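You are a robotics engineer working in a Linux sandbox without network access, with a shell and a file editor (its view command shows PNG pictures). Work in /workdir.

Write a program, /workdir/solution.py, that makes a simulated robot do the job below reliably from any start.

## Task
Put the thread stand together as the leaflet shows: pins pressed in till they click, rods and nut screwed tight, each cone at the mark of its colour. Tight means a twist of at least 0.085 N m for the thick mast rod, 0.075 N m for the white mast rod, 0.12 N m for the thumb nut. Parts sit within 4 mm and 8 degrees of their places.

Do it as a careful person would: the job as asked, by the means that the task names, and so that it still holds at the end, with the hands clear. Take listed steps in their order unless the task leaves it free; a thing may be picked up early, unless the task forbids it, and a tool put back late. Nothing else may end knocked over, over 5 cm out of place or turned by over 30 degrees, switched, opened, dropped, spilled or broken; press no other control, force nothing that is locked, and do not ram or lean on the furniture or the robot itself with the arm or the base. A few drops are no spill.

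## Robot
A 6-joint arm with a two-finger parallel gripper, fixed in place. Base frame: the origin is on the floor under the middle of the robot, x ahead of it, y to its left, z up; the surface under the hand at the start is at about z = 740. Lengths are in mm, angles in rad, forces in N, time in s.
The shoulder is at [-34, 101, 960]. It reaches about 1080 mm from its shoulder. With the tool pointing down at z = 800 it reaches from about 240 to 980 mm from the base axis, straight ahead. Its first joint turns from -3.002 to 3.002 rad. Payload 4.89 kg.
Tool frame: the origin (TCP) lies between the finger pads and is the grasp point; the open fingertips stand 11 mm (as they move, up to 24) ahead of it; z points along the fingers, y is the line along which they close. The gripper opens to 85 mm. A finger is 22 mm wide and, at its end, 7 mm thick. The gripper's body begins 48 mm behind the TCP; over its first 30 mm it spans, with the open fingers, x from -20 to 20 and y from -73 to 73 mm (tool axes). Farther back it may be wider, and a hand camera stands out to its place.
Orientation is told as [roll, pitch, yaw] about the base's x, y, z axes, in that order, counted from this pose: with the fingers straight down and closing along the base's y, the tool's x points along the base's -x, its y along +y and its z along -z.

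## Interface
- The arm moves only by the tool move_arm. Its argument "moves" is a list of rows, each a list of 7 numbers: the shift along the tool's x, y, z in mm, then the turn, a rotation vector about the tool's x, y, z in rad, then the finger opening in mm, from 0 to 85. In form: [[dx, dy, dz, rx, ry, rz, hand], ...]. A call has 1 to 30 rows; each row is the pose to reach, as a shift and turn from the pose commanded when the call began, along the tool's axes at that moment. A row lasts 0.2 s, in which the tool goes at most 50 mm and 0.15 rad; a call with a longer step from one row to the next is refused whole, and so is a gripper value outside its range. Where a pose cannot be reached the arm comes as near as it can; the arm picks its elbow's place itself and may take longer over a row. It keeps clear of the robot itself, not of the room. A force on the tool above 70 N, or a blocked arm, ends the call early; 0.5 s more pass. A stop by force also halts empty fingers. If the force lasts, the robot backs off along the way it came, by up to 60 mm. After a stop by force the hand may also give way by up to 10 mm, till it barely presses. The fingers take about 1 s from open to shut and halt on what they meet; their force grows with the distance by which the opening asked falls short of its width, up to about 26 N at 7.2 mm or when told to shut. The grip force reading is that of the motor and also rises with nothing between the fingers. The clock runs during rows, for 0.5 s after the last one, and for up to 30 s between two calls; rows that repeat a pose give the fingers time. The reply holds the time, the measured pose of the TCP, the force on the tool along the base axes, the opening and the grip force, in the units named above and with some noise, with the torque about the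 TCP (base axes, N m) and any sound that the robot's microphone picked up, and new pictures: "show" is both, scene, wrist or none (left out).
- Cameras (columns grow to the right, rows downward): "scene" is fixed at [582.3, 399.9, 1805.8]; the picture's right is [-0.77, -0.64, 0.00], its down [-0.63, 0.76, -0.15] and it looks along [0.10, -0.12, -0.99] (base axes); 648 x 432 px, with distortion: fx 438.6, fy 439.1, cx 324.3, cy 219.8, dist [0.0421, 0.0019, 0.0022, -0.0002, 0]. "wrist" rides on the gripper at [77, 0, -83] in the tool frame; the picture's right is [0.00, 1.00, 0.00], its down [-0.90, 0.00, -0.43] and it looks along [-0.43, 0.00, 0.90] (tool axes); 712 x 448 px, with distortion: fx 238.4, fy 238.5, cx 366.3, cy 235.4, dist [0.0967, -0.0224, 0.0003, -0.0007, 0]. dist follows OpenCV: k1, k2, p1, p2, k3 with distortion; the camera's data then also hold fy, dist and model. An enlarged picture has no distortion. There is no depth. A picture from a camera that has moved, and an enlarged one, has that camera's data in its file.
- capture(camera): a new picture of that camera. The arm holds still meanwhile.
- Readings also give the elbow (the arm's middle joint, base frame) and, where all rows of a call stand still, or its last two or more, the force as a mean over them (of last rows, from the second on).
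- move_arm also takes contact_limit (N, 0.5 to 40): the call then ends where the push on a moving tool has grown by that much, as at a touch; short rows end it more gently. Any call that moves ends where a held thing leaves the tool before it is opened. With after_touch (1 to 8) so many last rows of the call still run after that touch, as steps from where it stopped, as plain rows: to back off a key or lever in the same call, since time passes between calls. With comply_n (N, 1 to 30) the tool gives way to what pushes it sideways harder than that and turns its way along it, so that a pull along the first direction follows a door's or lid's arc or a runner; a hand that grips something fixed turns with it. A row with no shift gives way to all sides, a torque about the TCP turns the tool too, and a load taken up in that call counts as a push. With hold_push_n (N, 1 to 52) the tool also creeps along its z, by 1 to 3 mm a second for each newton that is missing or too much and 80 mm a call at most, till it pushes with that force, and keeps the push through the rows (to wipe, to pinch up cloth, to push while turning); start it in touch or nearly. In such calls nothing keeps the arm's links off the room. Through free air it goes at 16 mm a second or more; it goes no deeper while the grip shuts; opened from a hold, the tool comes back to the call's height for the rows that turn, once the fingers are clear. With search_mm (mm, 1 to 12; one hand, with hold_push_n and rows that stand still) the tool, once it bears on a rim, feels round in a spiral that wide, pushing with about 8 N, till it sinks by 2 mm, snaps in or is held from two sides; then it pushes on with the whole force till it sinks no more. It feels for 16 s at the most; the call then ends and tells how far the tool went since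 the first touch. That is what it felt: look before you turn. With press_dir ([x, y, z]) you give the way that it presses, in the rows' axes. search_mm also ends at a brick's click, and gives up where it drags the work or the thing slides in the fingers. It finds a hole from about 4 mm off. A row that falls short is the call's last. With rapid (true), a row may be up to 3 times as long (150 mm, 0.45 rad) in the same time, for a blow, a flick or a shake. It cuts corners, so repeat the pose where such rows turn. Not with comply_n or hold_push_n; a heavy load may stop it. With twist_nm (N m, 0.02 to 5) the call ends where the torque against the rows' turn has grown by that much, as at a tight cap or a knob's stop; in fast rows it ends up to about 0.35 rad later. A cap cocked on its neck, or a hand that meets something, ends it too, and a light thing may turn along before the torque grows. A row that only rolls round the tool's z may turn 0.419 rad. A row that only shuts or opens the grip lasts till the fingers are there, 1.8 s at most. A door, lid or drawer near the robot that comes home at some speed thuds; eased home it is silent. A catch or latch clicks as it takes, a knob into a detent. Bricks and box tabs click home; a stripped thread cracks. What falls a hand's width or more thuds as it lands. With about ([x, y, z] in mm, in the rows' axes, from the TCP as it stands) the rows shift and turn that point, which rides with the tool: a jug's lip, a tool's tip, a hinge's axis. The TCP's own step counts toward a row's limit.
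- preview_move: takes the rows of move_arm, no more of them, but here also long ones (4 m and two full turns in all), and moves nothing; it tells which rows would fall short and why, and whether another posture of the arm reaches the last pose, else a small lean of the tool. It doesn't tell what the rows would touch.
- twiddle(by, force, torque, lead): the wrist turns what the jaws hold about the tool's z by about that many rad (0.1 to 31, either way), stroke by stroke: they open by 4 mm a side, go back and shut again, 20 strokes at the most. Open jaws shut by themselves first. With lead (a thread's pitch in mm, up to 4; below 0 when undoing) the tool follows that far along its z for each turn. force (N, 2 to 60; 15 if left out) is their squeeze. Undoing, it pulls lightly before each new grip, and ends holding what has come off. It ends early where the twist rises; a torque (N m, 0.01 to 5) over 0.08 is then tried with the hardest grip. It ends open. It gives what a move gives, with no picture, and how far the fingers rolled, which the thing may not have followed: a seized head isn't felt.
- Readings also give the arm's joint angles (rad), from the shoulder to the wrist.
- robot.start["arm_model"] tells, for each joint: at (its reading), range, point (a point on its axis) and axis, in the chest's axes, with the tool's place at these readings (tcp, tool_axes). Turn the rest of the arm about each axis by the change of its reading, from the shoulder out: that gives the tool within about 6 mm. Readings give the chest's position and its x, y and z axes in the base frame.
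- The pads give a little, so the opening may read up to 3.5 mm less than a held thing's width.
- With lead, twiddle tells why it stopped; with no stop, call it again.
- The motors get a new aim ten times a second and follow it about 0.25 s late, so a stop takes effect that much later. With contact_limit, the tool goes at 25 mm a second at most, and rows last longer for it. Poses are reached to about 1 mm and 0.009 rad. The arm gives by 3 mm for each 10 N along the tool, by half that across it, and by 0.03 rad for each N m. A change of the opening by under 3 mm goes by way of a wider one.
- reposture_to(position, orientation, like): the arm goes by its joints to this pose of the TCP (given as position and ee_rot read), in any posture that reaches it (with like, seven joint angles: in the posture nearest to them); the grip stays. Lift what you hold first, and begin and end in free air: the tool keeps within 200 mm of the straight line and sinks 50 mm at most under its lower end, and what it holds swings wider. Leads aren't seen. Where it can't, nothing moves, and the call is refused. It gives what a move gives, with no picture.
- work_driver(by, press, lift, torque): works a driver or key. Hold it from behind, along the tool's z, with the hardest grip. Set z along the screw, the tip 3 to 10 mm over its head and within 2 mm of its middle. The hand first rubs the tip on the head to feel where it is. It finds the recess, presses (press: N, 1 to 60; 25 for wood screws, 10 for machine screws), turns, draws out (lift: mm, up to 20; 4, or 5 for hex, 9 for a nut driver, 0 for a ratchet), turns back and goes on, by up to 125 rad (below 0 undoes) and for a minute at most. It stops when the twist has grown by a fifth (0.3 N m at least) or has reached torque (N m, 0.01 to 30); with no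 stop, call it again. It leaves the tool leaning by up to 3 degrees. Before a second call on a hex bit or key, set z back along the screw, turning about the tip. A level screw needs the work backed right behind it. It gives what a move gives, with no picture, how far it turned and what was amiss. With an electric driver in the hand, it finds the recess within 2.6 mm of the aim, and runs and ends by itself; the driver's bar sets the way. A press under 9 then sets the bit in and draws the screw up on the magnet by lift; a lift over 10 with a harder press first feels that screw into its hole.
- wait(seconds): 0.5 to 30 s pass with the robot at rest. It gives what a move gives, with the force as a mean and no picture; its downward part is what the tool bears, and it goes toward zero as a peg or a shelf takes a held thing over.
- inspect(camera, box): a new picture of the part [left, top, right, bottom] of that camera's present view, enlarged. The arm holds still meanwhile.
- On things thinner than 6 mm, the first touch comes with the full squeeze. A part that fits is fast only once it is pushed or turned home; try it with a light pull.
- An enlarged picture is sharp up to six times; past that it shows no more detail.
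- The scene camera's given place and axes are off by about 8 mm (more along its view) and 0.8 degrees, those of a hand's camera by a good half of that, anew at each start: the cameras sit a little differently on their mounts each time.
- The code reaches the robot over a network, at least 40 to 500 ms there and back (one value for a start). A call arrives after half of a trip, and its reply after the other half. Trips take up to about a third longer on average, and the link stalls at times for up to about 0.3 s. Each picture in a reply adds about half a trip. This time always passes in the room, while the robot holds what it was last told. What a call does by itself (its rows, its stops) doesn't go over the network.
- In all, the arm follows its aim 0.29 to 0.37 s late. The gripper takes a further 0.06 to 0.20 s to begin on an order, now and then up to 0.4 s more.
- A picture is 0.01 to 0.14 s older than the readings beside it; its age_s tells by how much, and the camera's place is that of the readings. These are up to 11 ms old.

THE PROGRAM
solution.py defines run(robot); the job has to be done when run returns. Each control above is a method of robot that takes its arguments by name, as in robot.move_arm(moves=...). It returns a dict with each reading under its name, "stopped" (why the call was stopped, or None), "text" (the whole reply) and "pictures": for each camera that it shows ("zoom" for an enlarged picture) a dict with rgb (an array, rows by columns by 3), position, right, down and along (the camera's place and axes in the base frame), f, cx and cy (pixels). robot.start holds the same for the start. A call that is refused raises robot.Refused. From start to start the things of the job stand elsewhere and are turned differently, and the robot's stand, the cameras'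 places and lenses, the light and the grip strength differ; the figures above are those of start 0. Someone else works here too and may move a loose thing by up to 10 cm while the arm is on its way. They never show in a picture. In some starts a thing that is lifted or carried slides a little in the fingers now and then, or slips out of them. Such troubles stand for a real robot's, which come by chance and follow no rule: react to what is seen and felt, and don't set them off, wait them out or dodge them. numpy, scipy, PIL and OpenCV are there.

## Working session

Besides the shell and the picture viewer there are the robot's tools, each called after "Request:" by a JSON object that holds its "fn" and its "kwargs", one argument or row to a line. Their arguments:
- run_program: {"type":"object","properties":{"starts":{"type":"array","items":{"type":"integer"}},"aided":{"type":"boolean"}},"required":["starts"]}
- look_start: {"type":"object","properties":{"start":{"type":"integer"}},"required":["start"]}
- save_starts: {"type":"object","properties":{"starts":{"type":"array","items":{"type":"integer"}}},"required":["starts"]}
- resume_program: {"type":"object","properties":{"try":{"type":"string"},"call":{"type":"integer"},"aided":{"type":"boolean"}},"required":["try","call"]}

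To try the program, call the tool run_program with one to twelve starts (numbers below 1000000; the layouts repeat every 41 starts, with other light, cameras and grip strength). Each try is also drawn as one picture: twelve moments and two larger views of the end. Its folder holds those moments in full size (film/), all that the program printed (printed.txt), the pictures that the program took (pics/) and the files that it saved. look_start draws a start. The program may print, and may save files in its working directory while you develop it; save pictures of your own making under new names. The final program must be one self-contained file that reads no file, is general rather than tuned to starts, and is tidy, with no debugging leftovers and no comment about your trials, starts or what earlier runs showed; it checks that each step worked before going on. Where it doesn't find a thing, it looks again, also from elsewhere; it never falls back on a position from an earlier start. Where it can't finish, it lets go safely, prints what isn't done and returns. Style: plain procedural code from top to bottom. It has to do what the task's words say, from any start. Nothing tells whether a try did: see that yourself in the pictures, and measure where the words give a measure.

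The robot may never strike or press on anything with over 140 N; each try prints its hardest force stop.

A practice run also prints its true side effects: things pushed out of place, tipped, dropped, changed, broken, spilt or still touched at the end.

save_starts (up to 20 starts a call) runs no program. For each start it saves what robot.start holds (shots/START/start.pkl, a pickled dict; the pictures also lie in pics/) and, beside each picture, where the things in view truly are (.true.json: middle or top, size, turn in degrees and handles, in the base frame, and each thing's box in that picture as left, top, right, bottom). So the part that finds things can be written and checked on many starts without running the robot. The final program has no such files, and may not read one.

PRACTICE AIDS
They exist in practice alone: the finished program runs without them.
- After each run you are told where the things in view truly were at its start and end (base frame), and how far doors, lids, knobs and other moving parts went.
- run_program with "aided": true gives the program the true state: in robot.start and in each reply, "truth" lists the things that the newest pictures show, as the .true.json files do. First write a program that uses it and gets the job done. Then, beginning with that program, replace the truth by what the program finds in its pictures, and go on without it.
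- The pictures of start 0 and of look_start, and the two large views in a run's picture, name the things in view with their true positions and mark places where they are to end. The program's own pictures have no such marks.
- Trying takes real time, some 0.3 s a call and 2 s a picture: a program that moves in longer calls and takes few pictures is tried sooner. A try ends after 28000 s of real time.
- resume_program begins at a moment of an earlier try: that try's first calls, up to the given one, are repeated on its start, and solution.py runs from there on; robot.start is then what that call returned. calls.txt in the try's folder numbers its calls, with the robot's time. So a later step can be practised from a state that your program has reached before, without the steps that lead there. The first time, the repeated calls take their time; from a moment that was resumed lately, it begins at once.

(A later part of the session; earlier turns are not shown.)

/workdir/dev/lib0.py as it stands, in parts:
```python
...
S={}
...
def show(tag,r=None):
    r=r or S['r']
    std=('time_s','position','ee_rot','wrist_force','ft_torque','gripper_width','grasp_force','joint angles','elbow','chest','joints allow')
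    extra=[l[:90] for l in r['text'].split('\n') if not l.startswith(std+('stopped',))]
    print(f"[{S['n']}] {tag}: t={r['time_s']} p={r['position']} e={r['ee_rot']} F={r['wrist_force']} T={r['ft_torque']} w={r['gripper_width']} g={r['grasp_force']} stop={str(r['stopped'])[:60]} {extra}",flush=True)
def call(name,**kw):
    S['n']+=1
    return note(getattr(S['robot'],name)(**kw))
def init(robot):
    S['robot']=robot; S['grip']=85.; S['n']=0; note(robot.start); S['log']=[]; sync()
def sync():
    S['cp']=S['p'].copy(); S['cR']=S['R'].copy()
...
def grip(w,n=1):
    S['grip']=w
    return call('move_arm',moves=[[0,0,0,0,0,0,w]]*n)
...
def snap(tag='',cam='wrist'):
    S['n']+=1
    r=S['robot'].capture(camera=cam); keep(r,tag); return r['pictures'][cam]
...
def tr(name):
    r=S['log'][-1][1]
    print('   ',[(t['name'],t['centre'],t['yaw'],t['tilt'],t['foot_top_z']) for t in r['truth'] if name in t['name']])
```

```bash
cd /workdir; R=$(ls -d runs/* | tail -1); sed -e 's/T=\[[^]]*\] //; s/thread //g; s/ mast rod//g' $R/printed.txt | grep -v "fine\|^ *\[\]" | cut -c1-230 | head -100
```

```text
[6] grip: t=198.2 p=[816.8, 88.9, 806.5] e=[0.002, 0.0, -0.154] F=[0.1, 0.4, -0.1] w=15.9 g=25.6 stop=None ['mean force: [-0.07, -0.21, 0.04]']
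    [('white', [816.0, 87.0, 946.0], -99.0, 0, [898.0, 994.0])]
[16] touch: t=210.5 p=[721.0, 265.6, 909.3] e=[0.001, 0.0, 0.3] F=[0.9, 0.4, 0.5] w=15.9 g=25.7 stop=stopped in row 6: the force on the tool changed by as much a []
[17] twiddle: t=274.4 p=[721.5, 265.9, 907.6] e=[0.002, -0.003, -2.498] F=[-0.3, -0.8, -0.7] w=24.7 g=0.0 stop=None ['mean force: [0.19, 0.16, 0.23]', 'fingers rolled: 18.5', 'strokes: 7']
    [('thick', [721.0, 266.0, 805.0], -76.0, 0, [756.0, 853.0]), ('white', [721.0, 266.0, 893.0], -54.0, 0, [845.0, 941.0])]
    [('stand base', [721.0, 266.0, 754.0], -109.0, 0, [740.0, 768.0])]
    [('guide ring', [546.0, 33.0, 746.0], -34.0, 0, [740.0, 752.0])]
    [('thumb nut', [868.0, 25.0, 748.0], 148.0, 0, [740.0, 756.0])]
[19] twiddle: t=336.6 p=[721.8, 266.2, 905.9] e=[0.0, 0.002, -2.496] F=[0.2, -0.4, -0.2] w=24.7 g=0.0 stop=None ['mean force: [0.19, -0.03, 0.06]', 'fingers rolled: 15.708', 'strokes: 6']
    [('thick', [721.0, 266.0, 805.0], -76.0, 0, [756.0, 853.0]), ('white', [721.0, 266.0, 890.0], 127.0, 0, [842.0, 938.0])]
    [('stand base', [721.0, 266.0, 754.0], -109.0, 0, [740.0, 768.0])]
    [('guide ring', [546.0, 33.0, 746.0], -34.0, 0, [740.0, 752.0])]
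    [('thumb nut', [868.0, 25.0, 748.0], 148.0, 0, [740.0, 756.0])]
[21] twiddle: t=370.7 p=[721.4, 265.9, 905.6] e=[0.0, 0.009, 0.37] F=[0.7, -0.8, -0.3] w=24.2 g=0.1 stop=the twist at the wrist rose to the torque asked for ['mean force: [-0.1, -0.15, 0.17]', 'fingers rolled: 3.176', 'strokes: 4'
    [('thick', [721.0, 266.0, 805.0], -79.0, 0, [756.0, 853.0]), ('white', [721.0, 266.0, 890.0], -62.0, 0, [842.0, 938.0])]
    [('stand base', [721.0, 266.0, 754.0], -109.0, 0, [740.0, 768.0])]
    [('guide ring', [546.0, 33.0, 746.0], -34.0, 0, [740.0, 752.0])]
    [('thumb nut', [868.0, 25.0, 748.0], 148.0, 0, [740.0, 756.0])]
{'name': 'guide ring', 'centre': [546.0, 33.0, 746.0], 'size': [97.0, 97.0, 12.0], 'yaw': -34.0, 'tilt': 0, 'foot_top_z': [740.0, 752.0]}
    [('guide ring', [546.0, 33.0, 746.0], -34.0, 0, [740.0, 752.0])]
[33] down: t=384.6 p=[551.0, 29.1, 763.8] e=[0.0, -0.002, -0.591] F=[-0.2, -0.5, 0.5] w=31.7 g=0.1 stop=None []
off [ 6.37  0.45 23.79]
[35] grip: t=386.4 p=[551.0, 29.1, 764.0] e=[0.0, -0.002, -0.591] F=[0.1, 0.1, 0.1] w=25.9 g=25.4 stop=None ['mean force: [-0.17, -0.11, 0.39]']
    [('guide ring', [546.0, 33.0, 746.0], -34.0, 0, [740.0, 752.0])]
    [('guide ring', [546.0, 33.0, 977.0], -34.0, 0, [971.0, 983.0])]
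    [('guide ring', [721.0, 266.0, 948.0], 40.0, 0, [942.0, 955.0])]
[50] touch: t=405.7 p=[727.2, 269.9, 940.5] e=[0.005, 0.002, 0.712] F=[-0.3, -0.1, -0.1] w=25.9 g=25.4 stop=stopped in row 16: the force on the tool changed by as much  []
    [('guide ring', [722.0, 266.0, 923.0], 40.0, 0, [916.0, 929.0])]
    [('guide ring', [722.0, 266.0, 923.0], 40.0, 0, [917.0, 929.0])]
{'name': 'thumb nut', 'centre': [868.0, 25.0, 748.0], 'size': [27.0, 27.0, 16.0], 'yaw': 148.0, 'tilt': 0, 'foot_top_z': [740.0, 756.0]}
[61] grip: t=418.1 p=[868.0, 24.9, 767.1] e=[-0.004, -0.005, 0.0] F=[0.4, 0.1, 0.4] w=26.4 g=25.8 stop=None ['mean force: [0.11, -0.24, 0.16]']
    [('thumb nut', [865.0, 26.0, 978.0], 148.0, 1, [970.0, 986.0])]
[76] touch: t=435.1 p=[721.1, 266.2, 962.0] e=[-0.002, -0.005, 0.3] F=[0.0, -1.9, 0.1] w=26.0 g=25.8 stop=stopped in row 7: the force on the tool changed by as much a []
    [('thumb nut', [721.0, 266.0, 943.0], 167.0, 0, [935.0, 951.0])]
[78] twiddle: t=500.9 p=[720.8, 265.8, 960.0] e=[-0.002, -0.012, -2.492] F=[1.1, 0.1, -0.2] w=39.1 g=0.2 stop=None ['mean force: [0.1, 0.04, -0.17]', 'fingers rolled: 18.5', 'strokes: 7']
    [('thick', [721.0, 266.0, 805.0], -79.0, 0, [756.0, 853.0]), ('white', [721.0, 266.0, 890.0], -62.0, 0, [842.0, 938.0])]
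    [('stand base', [721.0, 266.0, 754.0], -109.0, 0, [740.0, 768.0])]
    [('guide ring', [722.0, 266.0, 923.0], 40.0, 0, [917.0, 929.0])]
    [('thumb nut', [721.0, 266.0, 940.0], -165.0, 0, [932.0, 948.0])]
[80] twiddle: t=564.6 p=[722.3, 266.3, 957.4] e=[-0.011, -0.004, -2.493] F=[0.0, -0.4, -0.2] w=38.3 g=0.1 stop=None ['mean force: [-0.06, -0.24, 0.09]', 'fingers rolled: 15.708', 'strokes: 6']
    [('thick', [721.0, 266.0, 805.0], -79.0, 0, [756.0, 853.0]), ('white', [721.0, 266.0, 890.0], -62.0, 0, [842.0, 938.0])]
    [('stand base', [721.0, 266.0, 754.0], -109.0, 0, [740.0, 768.0])]
    [('guide ring', [722.0, 266.0, 923.0], 40.0, 0, [917.0, 929.0])]
    [('thumb nut', [721.0, 266.0, 937.0], 15.0, 0, [929.0, 945.0])]
[82] twiddle: t=602.3 p=[721.6, 266.0, 956.5] e=[0.009, 0.012, 0.171] F=[0.1, -0.2, 0.3] w=38.3 g=0.1 stop=the twist at the wrist rose to the torque asked for ['mean force: [0.01, 0.05, 0.03]', 'fingers rolled: 4.346', 'strokes: 4
    [('thick', [721.0, 266.0, 805.0], -90.0, 0, [756.0, 853.0]), ('white', [721.0, 266.0, 890.0], -85.0, 0, [842.0, 938.0])]
    [('stand base', [721.0, 266.0, 754.0], -109.0, 0, [740.0, 768.0])]
    [('guide ring', [722.0, 266.0, 923.0], 17.0, 0, [917.0, 929.0])]
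    [('thumb nut', [721.0, 266.0, 937.0], 121.0, 0, [929.0, 945.0])]
0.17
[84] twiddle: t=615.6 p=[721.6, 266.0, 956.5] e=[0.005, 0.012, 0.028] F=[-0.3, -0.2, -0.7] w=38.3 g=0.0 stop=the twist at the wrist rose to the torque asked for ['mean force: [0.01, -0.01, -0.23]', 'fingers rolled: 0.017', 'stroke
    [('thick', [721.0, 266.0, 805.0], -90.0, 0, [756.0, 853.0]), ('white', [721.0, 266.0, 890.0], -84.0, 0, [842.0, 938.0])]
    [('stand base', [721.0, 266.0, 754.0], -109.0, 0, [740.0, 768.0])]
    [('guide ring', [722.0, 266.0, 923.0], 19.0, 0, [917.0, 929.0])]
    [('thumb nut', [721.0, 266.0, 937.0], 113.0, 0, [929.0, 945.0])]
0.2
[86] twiddle: t=628.7 p=[721.7, 266.0, 956.5] e=[0.002, 0.01, -0.141] F=[-0.3, -0.4, 0.1] w=38.3 g=0.0 stop=the twist at the wrist rose to the torque asked for ['mean force: [0.02, 0.03, -0.13]', 'fingers rolled: 0.017', 'strokes:
    [('thick', [721.0, 266.0, 805.0], -90.0, 0, [756.0, 853.0]), ('white', [721.0, 266.0, 890.0], -86.0, 0, [842.0, 938.0])]
    [('stand base', [721.0, 266.0, 754.0], -109.0, 0, [740.0, 768.0])]
    [('guide ring', [722.0, 266.0, 923.0], 17.0, 0, [917.0, 929.0])]
    [('thumb nut', [721.0, 266.0, 937.0], 104.0, 0, [929.0, 945.0])]
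0.25
[88] twiddle: t=641.8 p=[721.7, 265.9, 956.5] e=[0.002, 0.01, -0.314] F=[-0.7, 0.2, 0.3] w=38.3 g=0.1 stop=the twist at the wrist rose to the torque asked for ['mean force: [0.0, -0.15, 0.06]', 'fingers rolled: 0.122', 'strokes: 2
    [('thick', [721.0, 266.0, 805.0], -90.0, 0, [756.0, 853.0]), ('white', [721.0, 266.0, 890.0], -85.0, 0, [842.0, 938.0])]
    [('stand base', [721.0, 266.0, 754.0], -109.0, 0, [740.0, 768.0])]
    [('guide ring', [722.0, 266.0, 923.0], 18.0, 0, [917.0, 929.0])]
    [('thumb nut', [721.0, 266.0, 937.0], 95.0, 0, [929.0, 945.0])]
0.3
[90] twiddle: t=654.9 p=[721.6, 265.8, 956.5] e=[0.0, 0.01, -0.478] F=[0.3, -0.1, -0.1] w=38.3 g=0.1 stop=the twist at the wrist rose to the torque asked for ['mean force: [-0.07, -0.17, 0.08]', 'fingers rolled: 0.0', 'strokes: 2'
    [('thick', [721.0, 266.0, 805.0], -90.0, 0, [756.0, 853.0]), ('white', [721.0, 266.0, 890.0], -86.0, 0, [842.0, 938.0])]
    [('stand base', [721.0, 266.0, 754.0], -109.0, 0, [740.0, 768.0])]
    [('guide ring', [722.0, 266.0, 923.0], 16.0, 0, [917.0, 929.0])]
    [('thumb nut', [721.0, 266.0, 937.0], 87.0, 0, [929.0, 945.0])]
0.4
[92] twiddle: t=700.3 p=[721.3, 265.9, 956.1] e=[0.002, 0.005, -0.555] F=[1.2, -0.2, -0.5] w=38.3 g=0.0 stop=the twist at the wrist rose to the torque asked for ['mean force: [0.04, -0.19, 0.11]', 'fingers rolled: 2.566', 'strokes
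    [('thick', [721.0, 266.0, 805.0], -90.0, 0, [756.0, 853.0]), ('white', [721.0, 266.0, 890.0], -87.0, 0, [842.0, 938.0])]
    [('stand base', [721.0, 266.0, 754.0], -109.0, 0, [740.0, 768.0])]
    [('guide ring', [722.0, 266.0, 923.0], 15.0, 0, [917.0, 929.0])]
    [('thumb nut', [721.0, 266.0, 937.0], 82.0, 0, [929.0, 945.0])]
```

```bash
cd /workdir; cat > dev/e7.py <<'EOF'
def yawof(name): return [t['yaw'] for t in S['r']['truth'] if name in t['name']]
def tq(n=5):
    v=[call('wait',seconds=0.5)['ft_torque'][2] for i in range(n)]
    return round(float(np.mean(v)),3)
def curve(steps,d=0.04):
    for i in range(steps):
        r=call('move_arm',moves=[[0,0,0,0,0,d,0]]); t=tq()
        print(i,'yaw',round(np.degrees(S['r']['ee_rot'][2]),1),'T',t,yawof('thick'),yawof('white'),yawof('base'),'Fz',S['r']['mean force'][2],[l for l in r['text'].split('\n') if 'heard' in l],flush=True)
def run(robot):
    init(robot); snap()
    call('move_arm',moves=[[0,0,0,0,0,-0.4*k,28] for k in range(1,10)]); show('back')
    grip(0); print(tq(10))
    call('move_arm',moves=[[0,0,0.06*k,0,0,0.4*k,0] for k in range(1,8)]); show('fwd'); snap(); print(yawof('thick'))
    curve(32,0.05)
    grip(28); sync()
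    for t in (0.12,0.15,0.2,0.3):
        r=call('twiddle',by=3,force=60,torque=t,lead=1.0); show(f'twiddle {t}'); snap(); tr('thick')
EOF
cat dev/lib0.py dev/e7.py > solution.py
```

```text
(no output)
```

Request:
{"fn": "resume_program", "kwargs": {
  "try": "runs/004_start0",
  "call": 22,
  "aided": true
}}

```text
start 0: the program ran to its end; ended at 466 s after 216 calls; force stops 0; side effects: none; picture: runs/009_start0/film.png
truly, at the start (base frame, mm): thread stand base middle [722.0, 266.0, 754.0], turned -109.0 degrees; cone holder middle [556.0, 348.0, 758.0], turned 118.0 degrees; red thread cone middle [768.0, 544.0, 782.0], turned 131.0 degrees; cone holder middle [651.0, 464.0, 758.0], turned -66.0 degrees; green thread cone middle [897.0, 390.0, 782.0], turned -51.0 degrees; cone holder middle [848.0, 444.0, 758.0], turned 137.0 degrees; blue thread cone middle [520.0, 544.0, 782.0], turned 170.0 degrees; thread guide ring middle [546.0, 33.0, 746.0], turned -34.0 degrees; spool pin middle [620.0, 120.0, 780.0], turned -99.0 degrees; spool pin middle [664.0, 113.0, 780.0], turned -99.0 degrees; spool pin middle [708.0, 106.0, 780.0], turned -99.0 degrees; thick mast rod middle [763.0, 98.0, 793.0], turned -99.0 degrees; white mast rod middle [817.0, 89.0, 793.0], turned -99.0 degrees; thumb nut middle [868.0, 25.0, 748.0], turned 148.0 degrees
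truly, at the end (base frame, mm): thread stand base middle [722.0, 258.0, 754.0], turned -110.0 degrees; cone holder middle [556.0, 348.0, 758.0], turned 118.0 degrees; red thread cone middle [768.0, 544.0, 782.0], turned 131.0 degrees; cone holder middle [651.0, 464.0, 758.0], turned -66.0 degrees; green thread cone middle [897.0, 390.0, 782.0], turned -51.0 degrees; cone holder middle [848.0, 444.0, 758.0], turned 137.0 degrees; blue thread cone middle [520.0, 544.0, 782.0], turned 170.0 degrees; thread guide ring middle [546.0, 33.0, 746.0], turned -34.0 degrees; spool pin middle [619.0, 120.0, 780.0], turned -99.0 degrees; spool pin middle [664.0, 113.0, 780.0], turned -99.0 degrees; spool pin middle [708.0, 106.0, 780.0], turned -99.0 degrees; thick mast rod middle [722.0, 258.0, 805.0], turned -91.0 degrees; white mast rod middle [817.0, 89.0, 793.0], turned -99.0 degrees; thumb nut middle [868.0, 25.0, 748.0], turned 148.0 degrees; pin block middle [718.0, 105.0, 750.0], turned -99.0 degrees; thread stand leaflet middle [1072.0, 206.0, 873.0], turned -99.0 degrees
truly, parts that move: pink kit box inner wall turns from 90 (shut) to 0 (open) degrees: 0 at the start, 0 to 0 on the way, 0 at the end
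0] [-99.0] [-109.0] Fz -0.01 []
12 yaw -131.9 T -0.012 [-64.0] [-99.0] [-109.0] Fz -0.1 []
13 yaw -135.1 T 0.024 [-68.0] [-99.0] [-109.0] Fz 0.06 []
14 yaw -137.7 T -0.012 [-69.0] [-99.0] [-109.0] Fz -0.1 []
15 yaw -140.9 T 0.034 [-70.0] [-99.0] [-109.0] Fz -0.18 []
16 yaw -143.1 T -0.022 [-71.0] [-99.0] [-109.0] Fz 0.16 []
17 yaw -145.7 T 0.052 [-73.0] [-99.0] [-109.0] Fz -0.19 []
18 yaw -148.7 T 0.078 [-75.0] [-99.0] [-109.0] Fz -0.06 []
19 yaw -151.9 T 0.034 [-78.0] [-99.0] [-109.0] Fz 0.26 []
20 yaw -154.4 T 0.05 [-80.0] [-99.0] [-109.0] Fz 0.07 []
21 yaw -157.4 T 0.088 [-83.0] [-99.0] [-109.0] Fz 0.14 []
22 yaw -160.1 T 0.128 [-85.0] [-99.0] [-109.0] Fz 0.19 []
23 yaw -162.9 T 0.102 [-87.0] [-99.0] [-110.0] Fz -0.2 []
24 yaw -163.8 T 0.116 [-88.0] [-99.0] [-110.0] Fz 0.25 []
25 yaw -164.3 T 0.036 [-88.0] [-99.0] [-110.0] Fz -0.02 []
26 yaw -164.3 T 0.018 [-88.0] [-99.0] [-110.0] Fz -0.2 []
27 yaw -164.7 T 0.028 [-88.0] [-99.0] [-110.0] Fz -0.26 []
28 yaw -164.7 T 0.034 [-88.0] [-99.0] [-110.0] Fz -0.26 []
29 yaw -164.9 T 0.046 [-89.0] [-99.0] [-110.0] Fz 0.08 []
30 yaw -165.0 T 0.004 [-89.0] [-99.0] [-110.0] Fz 0.25 []
31 yaw -165.4 T 0.044 [-89.0] [-99.0] [-110.0] Fz -0.05 []
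[209] twiddle 0.12: t=419.2 p=[721.8, 258.4, 824.3] e=[0.002, -0.002, 0.223] F=[-0.8, -0.3, -0.1] T=[-0.03, 0.01, 0.01] w=26.3 g=0.1 stop=the twist at the wrist rose to the torque asked for ['mean force: [0.19, 0.1, -0.07]', 'fingers rolled: 0.017', 'strokes: 2']
    [('thick mast rod', [722.0, 258.0, 805.0], -91.0, 0, [756.0, 853.0])]
[211] twiddle 0.15: t=432.6 p=[721.9, 258.5, 824.3] e=[0.002, -0.002, 0.202] F=[-0.5, 1.0, 0.9] T=[0.01, -0.02, -0.01] w=26.3 g=0.0 stop=the twist at the wrist rose to the torque asked for ['mean force: [-0.09, 0.05, 0.05]', 'fingers rolled: 0.017', 'strokes: 2']
    [('thick mast rod', [722.0, 258.0, 805.0], -91.0, 0, [756.0, 853.0])]
[213] twiddle 0.2: t=445.9 p=[722.0, 258.5, 824.3] e=[0.0, -0.004, 0.169] F=[0.2, 0.1, -0.1] T=[0.02, -0.01, 0.03] w=26.3 g=0.0 stop=the twist at the wrist rose to the torque asked for ['mean force: [-0.06, 0.35, 0.16]', 'fingers rolled: 0.017', 'strokes: 2']
    [('thick mast rod', [722.0, 258.0, 805.0], -91.0, 0, [756.0, 853.0])]
[215] twiddle 0.3: t=465.3 p=[722.1, 258.6, 824.0] e=[0.002, 0.002, -0.731] F=[-0.7, 1.1, -0.1] T=[0.0, 0.02, -0.01] w=26.3 g=0.0 stop=None ['mean force: [-0.27, 0.1, -0.05]', 'fingers rolled: 3.002', 'strokes: 3']
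    [('thick mast rod', [722.0, 258.0, 805.0], -91.0, 0, [756.0, 853.0])]
```

```bash
cd /workdir; R=$(ls -d runs/* | tail -1); sed -e 's/thread //g; s/ mast rod//g' $R/printed.txt | grep -v "fine\|^ *\[\]" | cut -c1-270 | head -34
```

```text
[2] back: t=155.7 p=[720.6, 265.6, 824.3] e=[-0.003, 0.0, 1.154] F=[0.5, -0.5, -0.3] T=[0.0, -0.02, -0.02] w=27.7 g=0.0 stop=None []
-0.009
[14] fwd: t=171.7 p=[721.2, 266.5, 823.9] e=[0.002, -0.007, -1.653] F=[2.6, 2.7, 0.0] T=[-0.01, 0.03, 0.03] w=17.9 g=26.0 stop=None []
[-29.0]
0 yaw -97.9 T 0.006 [-32.0] [-99.0] [-109.0] Fz -0.06 []
1 yaw -100.5 T 0.004 [-35.0] [-99.0] [-109.0] Fz -0.14 []
2 yaw -103.4 T 0.018 [-38.0] [-99.0] [-109.0] Fz -0.09 []
3 yaw -106.5 T -0.002 [-41.0] [-99.0] [-109.0] Fz 0.2 []
4 yaw -109.4 T -0.024 [-43.0] [-99.0] [-109.0] Fz -0.04 []
5 yaw -111.9 T -0.014 [-46.0] [-99.0] [-109.0] Fz -0.27 []
6 yaw -114.8 T 0.004 [-48.0] [-99.0] [-109.0] Fz -0.16 []
7 yaw -117.6 T -0.016 [-51.0] [-99.0] [-109.0] Fz 0.27 []
8 yaw -120.5 T 0.014 [-54.0] [-99.0] [-109.0] Fz 0.21 []
9 yaw -123.7 T -0.026 [-57.0] [-99.0] [-109.0] Fz 0.09 []
10 yaw -126.3 T 0.002 [-59.0] [-99.0] [-109.0] Fz -0.11 []
11 yaw -129.2 T 0.018 [-62.0] [-99.0] [-109.0] Fz -0.01 []
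12 yaw -131.9 T -0.012 [-64.0] [-99.0] [-109.0] Fz -0.1 []
13 yaw -135.1 T 0.024 [-68.0] [-99.0] [-109.0] Fz 0.06 []
14 yaw -137.7 T -0.012 [-69.0] [-99.0] [-109.0] Fz -0.1 []
15 yaw -140.9 T 0.034 [-70.0] [-99.0] [-109.0] Fz -0.18 []
16 yaw -143.1 T -0.022 [-71.0] [-99.0] [-109.0] Fz 0.16 []
17 yaw -145.7 T 0.052 [-73.0] [-99.0] [-109.0] Fz -0.19 []
18 yaw -148.7 T 0.078 [-75.0] [-99.0] [-109.0] Fz -0.06 []
19 yaw -151.9 T 0.034 [-78.0] [-99.0] [-109.0] Fz 0.26 []
20 yaw -154.4 T 0.05 [-80.0] [-99.0] [-109.0] Fz 0.07 []
21 yaw -157.4 T 0.088 [-83.0] [-99.0] [-109.0] Fz 0.14 []
22 yaw -160.1 T 0.128 [-85.0] [-99.0] [-109.0] Fz 0.19 []
23 yaw -162.9 T 0.102 [-87.0] [-99.0] [-110.0] Fz -0.2 []
24 yaw -163.8 T 0.116 [-88.0] [-99.0] [-110.0] Fz 0.25 []
25 yaw -164.3 T 0.036 [-88.0] [-99.0] [-110.0] Fz -0.02 []
26 yaw -164.3 T 0.018 [-88.0] [-99.0] [-110.0] Fz -0.2 []
27 yaw -164.7 T 0.028 [-88.0] [-99.0] [-110.0] Fz -0.26 []
28 yaw -164.7 T 0.034 [-88.0] [-99.0] [-110.0] Fz -0.26 []
29 yaw -164.9 T 0.046 [-89.0] [-99.0] [-110.0] Fz 0.08 []
```

```bash
cd /workdir; grep -h "heard" runs/008_start0/printed.txt | head -3; mkdir -p src; cat > src/10_head.py <<'EOF'
"""Assemble the thread stand: thick rod, pins, holders, cones, white rod, guide ring, thumb nut.

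Lengths are in mm and angles in rad. A hand pose is [x, y, z, yaw, tilt]: the fingers always
close along a level line, and a positive tilt points them away from the hand camera.
"""
from types import SimpleNamespace

import cv2
import numpy as np
from scipy import ndimage
from scipy.optimize import least_squares
from scipy.spatial.transform import Rotation

EOF
cat > src/20_arm.py <<'EOF'
# ---------------------------------------------------------------- arm

SHOULDER = np.array([60.0, 0.0, 960.0])
UPPER_ARM, FOREARM, WRIST_SIDE, WRIST_LINK, WRIST_TO_TCP = 425.0, 392.0, 134.0, 100.0, 242.0
TOOL_DOWN = np.diag([-1.0, 1.0, -1.0])
UP = np.array([0.0, 0.0, 1.0])


class Trouble(Exception):
    """A step did not work out; the message says what was seen or felt."""


def wrap(angle, period=2 * np.pi):
    return (angle + period / 2) % period - period / 2


def heading(angle):
    return np.array([np.cos(angle), np.sin(angle), 0.0])


def bearing(vector):
    return np.arctan2(vector[1], vector[0])


def tool_axes(pose):
    c, s, ct, st = np.cos(pose[3]), np.sin(pose[3]), np.cos(pose[4]), np.sin(pose[4])
    return np.array([[-c * ct, -s, c * st], [-s * ct, c, s * st], [-st, 0.0, -ct]])


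def arm_links(pose):
    """Elbow, wrist joints and last joint angle for a pose, or None if it is out of reach."""
    axes = tool_axes(pose)
    wrist = pose[:3] - WRIST_TO_TCP * axes[:, 2]
    radius = np.hypot(*(wrist - SHOULDER)[:2])
    if radius < WRIST_SIDE + 60:
        return None
    swing = bearing(wrist - SHOULDER) - np.arcsin(WRIST_SIDE / radius)
    ahead, side = heading(swing), heading(swing + np.pi / 2)
    link = np.cross(side, axes[:, 2])
    if np.linalg.norm(link) < 0.35:
        return None
    link /= np.linalg.norm(link)
    corner = wrist + WRIST_LINK * link
    out, rise = (corner - SHOULDER) @ ahead, corner[2] - SHOULDER[2]
    span = np.hypot(out, rise)
    if not 150 < span < UPPER_ARM + FOREARM - 1.5:
        return None
    lift = np.arctan2(rise, out) + np.arccos(
        (span ** 2 + UPPER_ARM ** 2 - FOREARM ** 2) / (2 * span * UPPER_ARM))
    roll = np.arctan2(np.cross(link, axes[:, 0]) @ axes[:, 2], link @ axes[:, 0])
    roll = swing - pose[3] + wrap(roll - swing + pose[3])
    if abs(roll) > 2.98 or abs(swing) > 2.9:
        return None
    elbow = SHOULDER + UPPER_ARM * (np.cos(lift) * ahead + np.sin(lift) * UP)
    return SimpleNamespace(elbow=elbow, forearm_end=corner - WRIST_SIDE * side, corner=corner,
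                           wrist=wrist, roll=roll, stretch=span)


def natural_yaw(point):
    """The yaw with the last joint in the middle of its range: the camera faces away from the robot."""
    offset = np.asarray(point)[:2] - SHOULDER[:2]
    return bearing(offset) - np.arcsin(min(1.0, WRIST_SIDE / np.hypot(*offset)))


def hand_pose(point, yaw, tilt=0.0):
    middle = natural_yaw(point)
    return np.array([*point, middle + wrap(yaw - middle), tilt])


def note_reply(job, reply):
    job.reply = reply
    job.tcp = np.array(reply["position"], float)
    job.axes = Rotation.from_euler("xyz", reply["ee_rot"]).as_matrix() @ TOOL_DOWN
    job.width = reply["gripper_width"]
    job.sounds += " ".join(line for line in reply["text"].split("\n") if line.startswith("heard"))


def adopt_measured_pose(job):
    """Take the measured pose as the commanded one, after a call that chose its own end."""
    job.aim, job.aim_axes, job.trust = job.tcp.copy(), job.axes.copy(), 1
    swing, roll = job.reply["joint angles"][0], job.reply["joint angles"][6]
    yaw = bearing(job.axes[:, 1]) - np.pi / 2
    tilt = np.arctan2(job.axes[:, 2] @ heading(yaw), -job.axes[2, 2])
    job.pose = np.array([*job.tcp, swing - roll + wrap(yaw - swing + roll), tilt])


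def send_rows(job, poses, **options):
    """One call through these poses. Returns why it ended early, or None."""
    rows = [[*(job.aim_axes.T @ (pose[:3] - job.aim)),
             *Rotation.from_matrix(job.aim_axes.T @ tool_axes(pose)).as_rotvec(), job.opening]
            for pose in poses]
    first = job.pose
    note_reply(job, job.robot.move_arm(moves=np.round(rows, 4).tolist(), **options))
    stop = job.reply["stopped"]
    if not stop and "out of reach" in job.reply["text"]:
        stop = "out of reach"
    if stop and "row's line" in stop and np.allclose(first[3:], poses[-1][3:], atol=0.02):
        way = poses[-1][:3] - first[:3]
        share = (job.tcp - first[:3]) @ way / max(way @ way, 1e-9)
        job.pose = np.array([*(first[:3] + share * way), *poses[-1][3:]])
    elif stop:
        adopt_measured_pose(job)
        return stop
    else:
        job.pose = np.array(poses[-1], float)
    job.aim, job.aim_axes = job.pose[:3].copy(), tool_axes(job.pose)
    if not options and np.linalg.norm(job.reply["wrist_force"]) < 2.5:
        job.trust = min(job.trust + 1, 12)
        slip = Rotation.from_matrix(job.axes @ job.aim_axes.T).as_rotvec()
        job.aim += (job.tcp - job.aim) / job.trust
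        job.aim_axes = Rotation.from_rotvec(slip / job.trust).as_matrix() @ job.aim_axes
    return stop


def move(job, *waypoints, step=45.0, turn=0.13, settle=1, **options):
    """Go through the waypoints in straight lines, easing in and out of fast moves."""
    corners = np.array([job.pose, *waypoints], float)
    legs = np.diff(corners, axis=0)
    rows = np.maximum(np.linalg.norm(legs[:, :3], axis=1) / step, np.linalg.norm(legs[:, 3:], axis=1) / turn)
    marks = np.concatenate([[0.0], np.cumsum(rows + 1e-6)])
    count = max(1, int(np.ceil(marks[-1] - 0.01)))
    poses = []
    for part in np.array_split(np.arange(count), -(-count // 24)):
        shares = np.ones(len(part))
        if step > 10 and len(part) > 1:
            shares = np.concatenate([[0.35, 0.65], shares[2:], [0.65, 0.35]])
        at = (part[0] + np.cumsum(shares)) * marks[-1] / count
        poses = list(np.stack([np.interp(at, marks, column) for column in corners.T], axis=1))
        stop = send_rows(job, poses + [poses[-1]] * settle, **options)
        if stop:
            return stop
    return None


def shifted(pose, shift):
    return pose + np.array([*shift, 0.0, 0.0])


def set_fingers(job, opening):
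    job.opening = float(np.clip(opening, 0.0, 85.0))
    note_reply(job, job.robot.move_arm(moves=[[0, 0, 0, 0, 0, 0, job.opening]]))


def mean_force(job, seconds=0.6):
    note_reply(job, job.robot.wait(seconds=seconds))
    return np.array(job.reply.get("mean force", job.reply["wrist_force"]), float)


EOF
cat > src/30_camera.py <<'EOF'
# ---------------------------------------------------------------- cameras

WOOD_CHROMA = np.array([0.28, -0.37])


def make_view(picture, mount=np.zeros(6)):
    """A picture with its camera's pose, corrected by a shift and a turn in the camera's own axes."""
    axes = np.stack([picture["right"], picture["down"], picture["along"]], axis=1)
    return SimpleNamespace(
        rgb=picture["rgb"], given=picture, centre=picture["position"] + axes @ mount[:3],
        axes=axes @ Rotation.from_rotvec(mount[3:]).as_matrix(),
        focal=np.array([picture["f"], picture.get("fy", picture["f"])]),
        middle=np.array([picture["cx"], picture["cy"]]) - 0.5, dist=picture.get("dist"))


def project(view, points):
    """Pixel columns and rows of points; points behind or far beside the camera land far outside."""
    local = (np.asarray(points, float) - view.centre) @ view.axes
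    depth = np.maximum(local[..., 2], 1e-3)
    x, y = local[..., 0] / depth, local[..., 1] / depth
    if view.dist is not None:
        k1, k2, p1, p2, k3 = view.dist
        r2 = np.minimum(x * x + y * y, 3.2)
        gain = 1 + r2 * (k1 + r2 * (k2 + r2 * k3))
        x, y = (x * gain + 2 * p1 * x * y + p2 * (r2 + 2 * x * x),
                y * gain + 2 * p2 * x * y + p1 * (r2 + 2 * y * y))
    return np.clip(np.stack([x, y], axis=-1) * view.focal + view.middle, -2e4, 2e4)


def unproject(view, pixels, height):
    """Where the rays through these pixels meet the level plane at this height."""
    flat = (np.asarray(pixels, float).reshape(-1, 2) - view.middle) / view.focal
    if view.dist is not None:
        flat = cv2.undistortPoints(flat[:, None], np.eye(3), np.asarray(view.dist, float))[:, 0]
    rays = np.column_stack([flat, np.ones(len(flat))]) @ view.axes.T
    return view.centre + rays * ((height - view.centre[2]) / np.minimum(rays[:, 2], -1e-3))[:, None]


def sample(image, pixels):
    """Image values at pixel positions of any shape; zero outside the image."""
    flat = np.asarray(pixels, np.float32).reshape(-1, 2)
    padded = np.zeros((-(-len(flat) // 1024) * 1024, 2), np.float32)
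    padded[:len(flat)] = flat
    values = cv2.remap(image, padded.reshape(-1, 1024, 2), None, cv2.INTER_LINEAR)
    return values.reshape(-1, *image.shape[2:])[:len(flat)].reshape(pixels.shape[:-1] + image.shape[2:])


def in_picture(view, pixels, border=2):
    rows, columns = view.rgb.shape[:2]
    return np.all((pixels >= border) & (pixels <= np.array([columns, rows]) - 1 - border), axis=-1)


def level_grid(centre, half, cell):
    """Points of a square level grid; rows run along y and columns along x."""
    ticks = np.arange(-round(half / cell), round(half / cell) + 1) * cell
    x, y = np.meshgrid(centre[0] + ticks, centre[1] + ticks)
    return np.stack([x, y, np.full_like(x, centre[2])], axis=-1)


def log_colours(rgb):
    """Per pixel: log of red over green, log of blue over green, log of brightness."""
    linear = rgb.astype(np.float32) + 4.0
    logs = np.log(linear)
    return np.stack([logs[..., 0] - logs[..., 1], logs[..., 2] - logs[..., 1],
                     np.log(linear.mean(axis=-1))], axis=-1)


def wood_colour(rgb):
    """Log colour of the table top, as the most common colour near that of wood."""
    logs = log_colours(rgb[::3, ::3]).reshape(-1, 3)
    logs = logs[logs[:, 2] > np.percentile(logs[:, 2], 50)]
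    chroma = WOOD_CHROMA
    for radius in (0.32, 0.22, 0.15, 0.1, 0.07, 0.07):
        near = np.linalg.norm(logs[:, :2] - chroma, axis=1) < radius
        if near.any():
            chroma = np.median(logs[near, :2], axis=0)
    return np.array([*chroma, np.median(logs[near if near.any() else slice(None), 2])], np.float32)


def box_around(view, points, margin):
    """The picture box, of the picture's own shape and at most six times enlarged, that holds the points."""
    size = np.array(view.rgb.shape[1::-1], float)
    pixels = project(view, points)
    low, high = pixels.min(axis=0) - margin, pixels.max(axis=0) + margin
    extent = size * np.clip(((high - low) / size).max(), 1 / 6, 1.0)
    corner = np.clip((low + high - extent) / 2, 0, size - extent)
    return [int(round(value)) for value in (*corner, *(corner + extent))]


def hand_view(job, pose=None):
    """The hand camera's view, without a new picture, for the present or a planned pose."""
    tcp, axes = (job.tcp, job.axes) if pose is None else (pose[:3], tool_axes(pose))
    view = make_view(job.hand_picture, job.mount)
    turn = axes @ job.hand_picture_axes.T
    view.centre, view.axes = tcp + turn @ (view.centre - job.hand_picture_tcp), turn @ view.axes
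    return view


def take_hand_picture(job, points=None, margin=12):
    """A picture from the hand camera, enlarged about the points if there are any."""
    if points is None:
        picture = job.robot.capture(camera="wrist")["pictures"]["wrist"]
    else:
        box = box_around(hand_view(job), points, margin)
        picture = job.robot.inspect(camera="wrist", box=box)["pictures"]["zoom"]
    return make_view(picture, job.mount)


def take_scene_picture(job, points=None, margin=4):
    if points is None:
        picture = job.robot.capture(camera="scene")["pictures"]["scene"]
    else:
        box = box_around(make_view(job.robot.start["pictures"]["scene"], job.scene_mount), points, margin)
        picture = job.robot.inspect(camera="scene", box=box)["pictures"]["zoom"]
    return make_view(picture, job.scene_mount)


def take_scene_mosaic(job, points, zoom=3):
    """One sharp picture of the scene round the points, joined from enlarged tiles."""
    whole = make_view(job.robot.start["pictures"]["scene"], job.scene_mount)
    size = np.array(whole.rgb.shape[1::-1])
    pixels = np.clip(project(whole, points), 0, size)
    low, high = np.floor(pixels.min(axis=0)).astype(int), np.ceil(pixels.max(axis=0)).astype(int)
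    tile = size // zoom + 8
    counts = np.maximum(np.ceil((high - low - 8) / (tile - 8)), 1).astype(int)
    joined = dict(whole.given, f=whole.focal[0] * zoom, cx=(whole.given["cx"] - low[0]) * zoom,
                  cy=(whole.given["cy"] - low[1]) * zoom, dist=None)
    joined["fy"] = joined["f"]
    shape = tuple(int(n) for n in (high - low) * zoom)
    total, weight = np.zeros((shape[1], shape[0], 3), np.float32), np.zeros(shape[::-1], np.float32)
    for left in np.linspace(low[0], max(low[0], high[0] - tile[0]), counts[0]):
        for top in np.linspace(low[1], max(low[1], high[1] - tile[1]), counts[1]):
            corner = np.minimum([left, top], size - tile).astype(int)
            box = [*corner.tolist(), *(corner + tile).tolist()]
            part = job.robot.inspect(camera="scene", box=box)["pictures"]["zoom"]
            scale = joined["f"] / part["f"]
            warp = np.array([[scale, 0, joined["cx"] - 0.5 - scale * (part["cx"] - 0.5)],
                             [0, scale, joined["cy"] - 0.5 - scale * (part["cy"] - 0.5)]])
            feather = np.minimum(ndimage.distance_transform_cdt(np.pad(np.ones(part["rgb"].shape[:2]), 1))[1:-1, 1:-1],
                                 20).astype(np.float32)
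            total += cv2.warpAffine(part["rgb"] * feather[..., None], warp, shape)
            weight += cv2.warpAffine(feather, warp, shape)
    joined["rgb"] = np.round(total / np.maximum(weight, 1e-6)[..., None]).astype(np.uint8)
    return make_view(joined, job.scene_mount)


EOF
cat > dev/collect1.py <<'EOF'
import pickle
def run(robot):
    job = SimpleNamespace(robot=robot, sounds="", opening=85.0, mount=np.zeros(6), scene_mount=np.zeros(6))
    note_reply(job, robot.start); adopt_measured_pose(job); job.trust=12
    job.hand_picture, job.hand_picture_tcp, job.hand_picture_axes = robot.start["pictures"]["wrist"], job.tcp, job.axes
    data={'start':robot.start}
    B=np.array([t for t in robot.start['truth'] if 'base' in t['name']][0]['centre']); B[2]=756
    az=bearing(B-SHOULDER); a0=bearing(job.tcp-SHOULDER)
    pts=[hand_pose(SHOULDER+360*heading(a)+[0,0,80], 0) for a in np.linspace(a0,az-1.2,6)]
    for p in pts: p[3]=natural_yaw(p)
    print(move(job,*pts)); print(job.tcp-job.pose[:3], arm_links(job.pose), job.reply['elbow'], job.reply['joint angles'])
    r=robot.capture(camera='scene'); data['scene']=r
    ring=np.array([B+560*heading(a) for a in np.linspace(0,6.28,24)])
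    data['mosaic']=take_scene_mosaic(job,ring).given
    disc=np.array([B+95*heading(a) for a in np.linspace(0,6.28,24)])
    data['basezoom']=take_scene_picture(job,disc).given
    data['cal']=[]
    y0=natural_yaw(B)
    for dx,dy,z,dyaw,tilt in [(0,0,930,0,0),(20,0,880,-1.9,0),(0,40,880,1.9,0),(-70,-30,880,0,0.35),(70,0,890,0,-0.35),(0,0,850,0,0)]:
        p=np.array([*(B+dx*heading(y0+dyaw)+dy*heading(y0+dyaw+np.pi/2))[:2],z,y0+dyaw,tilt])
        s=move(job,p); L=arm_links(p); print(s, np.round(job.tcp-p[:3],1), L.roll if L else None, job.reply['joint angles'][6], np.round(L.elbow) if L else None, job.reply['elbow'])
        data['cal'].append((take_hand_picture(job,disc).given, job.reply))
        if z==930: data['overbase']=robot.capture(camera='wrist')
    pickle.dump(data,open('data.pkl','wb'))
EOF
cat src/10_head.py src/20_arm.py src/30_camera.py dev/collect1.py > solution.py
```

```text
(no output)
```

Request:
{"fn": "run_program", "kwargs": {
  "starts": [0,3],
  "aided": true
}}

```text
start 0: the program ran to its end; ended at 38 s after 26 calls; force stops 0; side effects: none; picture: runs/010_start0/film.png
truly, at the start (base frame, mm): thread stand base middle [722.0, 266.0, 754.0], turned -109.0 degrees; cone holder middle [556.0, 348.0, 758.0], turned 118.0 degrees; red thread cone middle [768.0, 544.0, 782.0], turned 131.0 degrees; cone holder middle [651.0, 464.0, 758.0], turned -66.0 degrees; green thread cone middle [897.0, 390.0, 782.0], turned -51.0 degrees; cone holder middle [848.0, 444.0, 758.0], turned 137.0 degrees; blue thread cone middle [520.0, 544.0, 782.0], turned 170.0 degrees; thread guide ring middle [546.0, 33.0, 746.0], turned -34.0 degrees; spool pin middle [620.0, 120.0, 780.0], turned -99.0 degrees; spool pin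 middle [664.0, 113.0, 780.0], turned -99.0 degrees; spool pin middle [708.0, 106.0, 780.0], turned -99.0 degrees; thick mast rod middle [763.0, 98.0, 793.0], turned -99.0 degrees; white mast rod middle [817.0, 89.0, 793.0], turned -99.0 degrees; thumb nut middle [868.0, 25.0, 748.0], turned 148.0 degrees
truly, at the end (base frame, mm): thread stand base middle [722.0, 266.0, 754.0], turned -109.0 degrees; cone holder middle [556.0, 348.0, 758.0], turned 118.0 degrees; red thread cone middle [768.0, 544.0, 782.0], turned 131.0 degrees; cone holder middle [651.0, 464.0, 758.0], turned -66.0 degrees; green thread cone middle [897.0, 390.0, 782.0], turned -51.0 degrees; cone holder middle [848.0, 444.0, 758.0], turned 137.0 degrees; blue thread cone middle [520.0, 544.0, 782.0], turned 170.0 degrees; thread guide ring middle [546.0, 33.0, 746.0], turned -34.0 degrees; spool pin middle [620.0, 120.0, 780.0], turned -99.0 degrees; spool pin middle [664.0, 113.0, 780.0], turned -99.0 degrees; spool pin middle [708.0, 106.0, 780.0], turned -99.0 degrees; thick mast rod middle [763.0, 98.0, 793.0], turned -99.0 degrees; white mast rod middle [817.0, 89.0, 793.0], turned -99.0 degrees; thumb nut middle [868.0, 25.0, 748.0], turned 148.0 degrees; pin block middle [718.0, 105.0, 750.0], turned -99.0 degrees; thread stand leaflet middle [1072.0, 206.0, 873.0], turned -99.0 degrees
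truly, parts that move: pink kit box right side turns from 90 (shut) to 0 (open) degrees: -0 at the start, -0 to -0 on the way, -0 at the end; pink kit box right back ear turns from 90 (shut) to 0 (open) degrees: 0 at the start, 0 to 0 on the way, 0 at the end; pink kit box inner wall turns from 90 (shut) to 0 (open) degrees: 0 at the start, 0 to 0 on the way, 0 at the end
None
[ 0.25655108 -1.09597919 -1.2       ] namespace(elbow=array([   5.35739727,  140.27240538, 1357.44539028]), forearm_end=array([ 144.9847396 , -218.16336064, 1282.        ]), corner=array([ 269.84561494, -169.5242631 , 1282.        ]), wrist=array([ 306.14344892, -262.70402081, 1282.        ]), roll=np.float64(0.0), stretch=np.float64(398.12266688612976)) [11.1, 143.8, 1357.1] [-1.201, -0.36, 0.0, 2.128, 1.77, 1.571, -0.002]
None [-0.7 -0.2  1.6] 0.0 0.002 [ 291.   45. 1314.] [290.6, 50.5, 1314.0]
None [0.2 0.7 0.2] 1.8726748088105187 1.874 [ 302.   40. 1307.] [301.8, 46.7, 1306.0]
None [0.3 0.2 0.2] -1.9195439120089537 -1.923 [ 280.   39. 1322.] [278.5, 44.4, 1318.9]
None [ 0.3  0.5 -0.3] -0.051750492586005864 -0.054 [ 228.   23. 1350.] [227.7, 29.1, 1349.9]
None [ 0.2  0.7 -0.3] 2.7755575615628914e-17 0.003 [ 421.   71. 1172.] [419.5, 77.2, 1172.2]
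None [-0.4  0.6 -0.9] 0.0 0.003 [ 319.   51. 1293.] [317.6, 57.4, 1293.6]

start 3: the program ran to its end; ended at 38 s after 23 calls; force stops 0; side effects: none; picture: runs/010_start3/film.png
truly, at the start (base frame, mm): thread stand base middle [713.0, 354.0, 754.0], turned -104.0 degrees; cone holder middle [764.0, 609.0, 758.0], turned -162.0 degrees; red thread cone middle [826.0, 548.0, 782.0], turned -104.0 degrees; cone holder middle [650.0, 589.0, 758.0], turned -170.0 degrees; green thread cone middle [963.0, 557.0, 782.0], turned 95.0 degrees; cone holder middle [548.0, 423.0, 758.0], turned 154.0 degrees; blue thread cone middle [481.0, 527.0, 782.0], turned 65.0 degrees; thread guide ring middle [531.0, 85.0, 746.0], turned -56.0 degrees; thick mast rod middle [763.0, 168.0, 793.0], turned -99.0 degrees; white mast rod middle [817.0, 160.0, 793.0], turned -99.0 degrees; thumb nut middle [829.0, 67.0, 748.0], turned -68.0 degrees
truly, at the end (base frame, mm): thread stand base middle [713.0, 354.0, 754.0], turned -104.0 degrees; cone holder middle [764.0, 609.0, 758.0], turned -162.0 degrees; red thread cone middle [826.0, 548.0, 782.0], turned -104.0 degrees; cone holder middle [650.0, 589.0, 758.0], turned -170.0 degrees; green thread cone middle [963.0, 557.0, 782.0], turned 95.0 degrees; cone holder middle [548.0, 423.0, 758.0], turned 154.0 degrees; blue thread cone middle [481.0, 527.0, 782.0], turned 65.0 degrees; thread guide ring middle [531.0, 85.0, 746.0], turned -56.0 degrees; spool pin middle [664.0, 184.0, 780.0], turned -99.0 degrees; spool pin middle [708.0, 177.0, 780.0], turned -99.0 degrees; thick mast rod middle [763.0, 168.0, 793.0], turned -99.0 degrees; white mast rod middle [817.0, 160.0, 793.0], turned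 -99.0 degrees; thumb nut middle [829.0, 67.0, 748.0], turned -68.0 degrees; pin block middle [718.0, 175.0, 750.0], turned -99.0 degrees; thread stand leaflet middle [1072.0, 276.0, 873.0], turned -99.0 degrees; pink kit box inner wall middle [662.0, -53.0, 741.0], turned to 0.0 degrees (shut 90.0, open 0.0)
truly, parts that move: pink kit box inner wall turns from 90 (shut) to 0 (open) degrees: 0 at the start, 0 to 0 on the way, 0 at the end
out of reach
[0. 0. 0.] namespace(elbow=array([  -2.30701352,  -98.59887814, 1368.68214702]), forearm_end=array([ 201.86856954,  224.50252405, 1281.60852768]), corner=array([  88.59071542,  296.08553716, 1281.60852768]), wrist=array([ 142.01046917,  380.62060782, 1281.99806399]), roll=np.float64(0.2292395556781296), stretch=np.float64(417.08526634303644)) [-8.4, -95.7, 1370.1] [1.007, -0.278, 0.0, 2.072, 1.798, 1.574, 0.229]
None [ 1.1  1.5 -6.4] 0.0 -0.005 [ 306.   80. 1297.] [308.6, 89.2, 1295.3]
None [ 0.6  0.6 -2. ] 1.8738062683400458 1.876 [ 316.   76. 1291.] [313.8, 84.9, 1287.3]
None [ 0.5  0.2 -0.2] -1.9186988584282232 -1.918 [ 294.   72. 1307.] [290.7, 79.3, 1307.4]
None [-0.3  0.4 -0.9] -0.04904693005142635 -0.051 [ 244.   50. 1340.] [242.3, 55.6, 1341.5]
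None [-0.1 -1.1 -1.8] 0.0 -0.005 [ 441.  124. 1101.] [437.2, 130.6, 1103.3]
None [ 1.  -1.2  0.2] 0.0 -0.005 [ 330.   88. 1276.] [329.7, 96.8, 1279.4]
```

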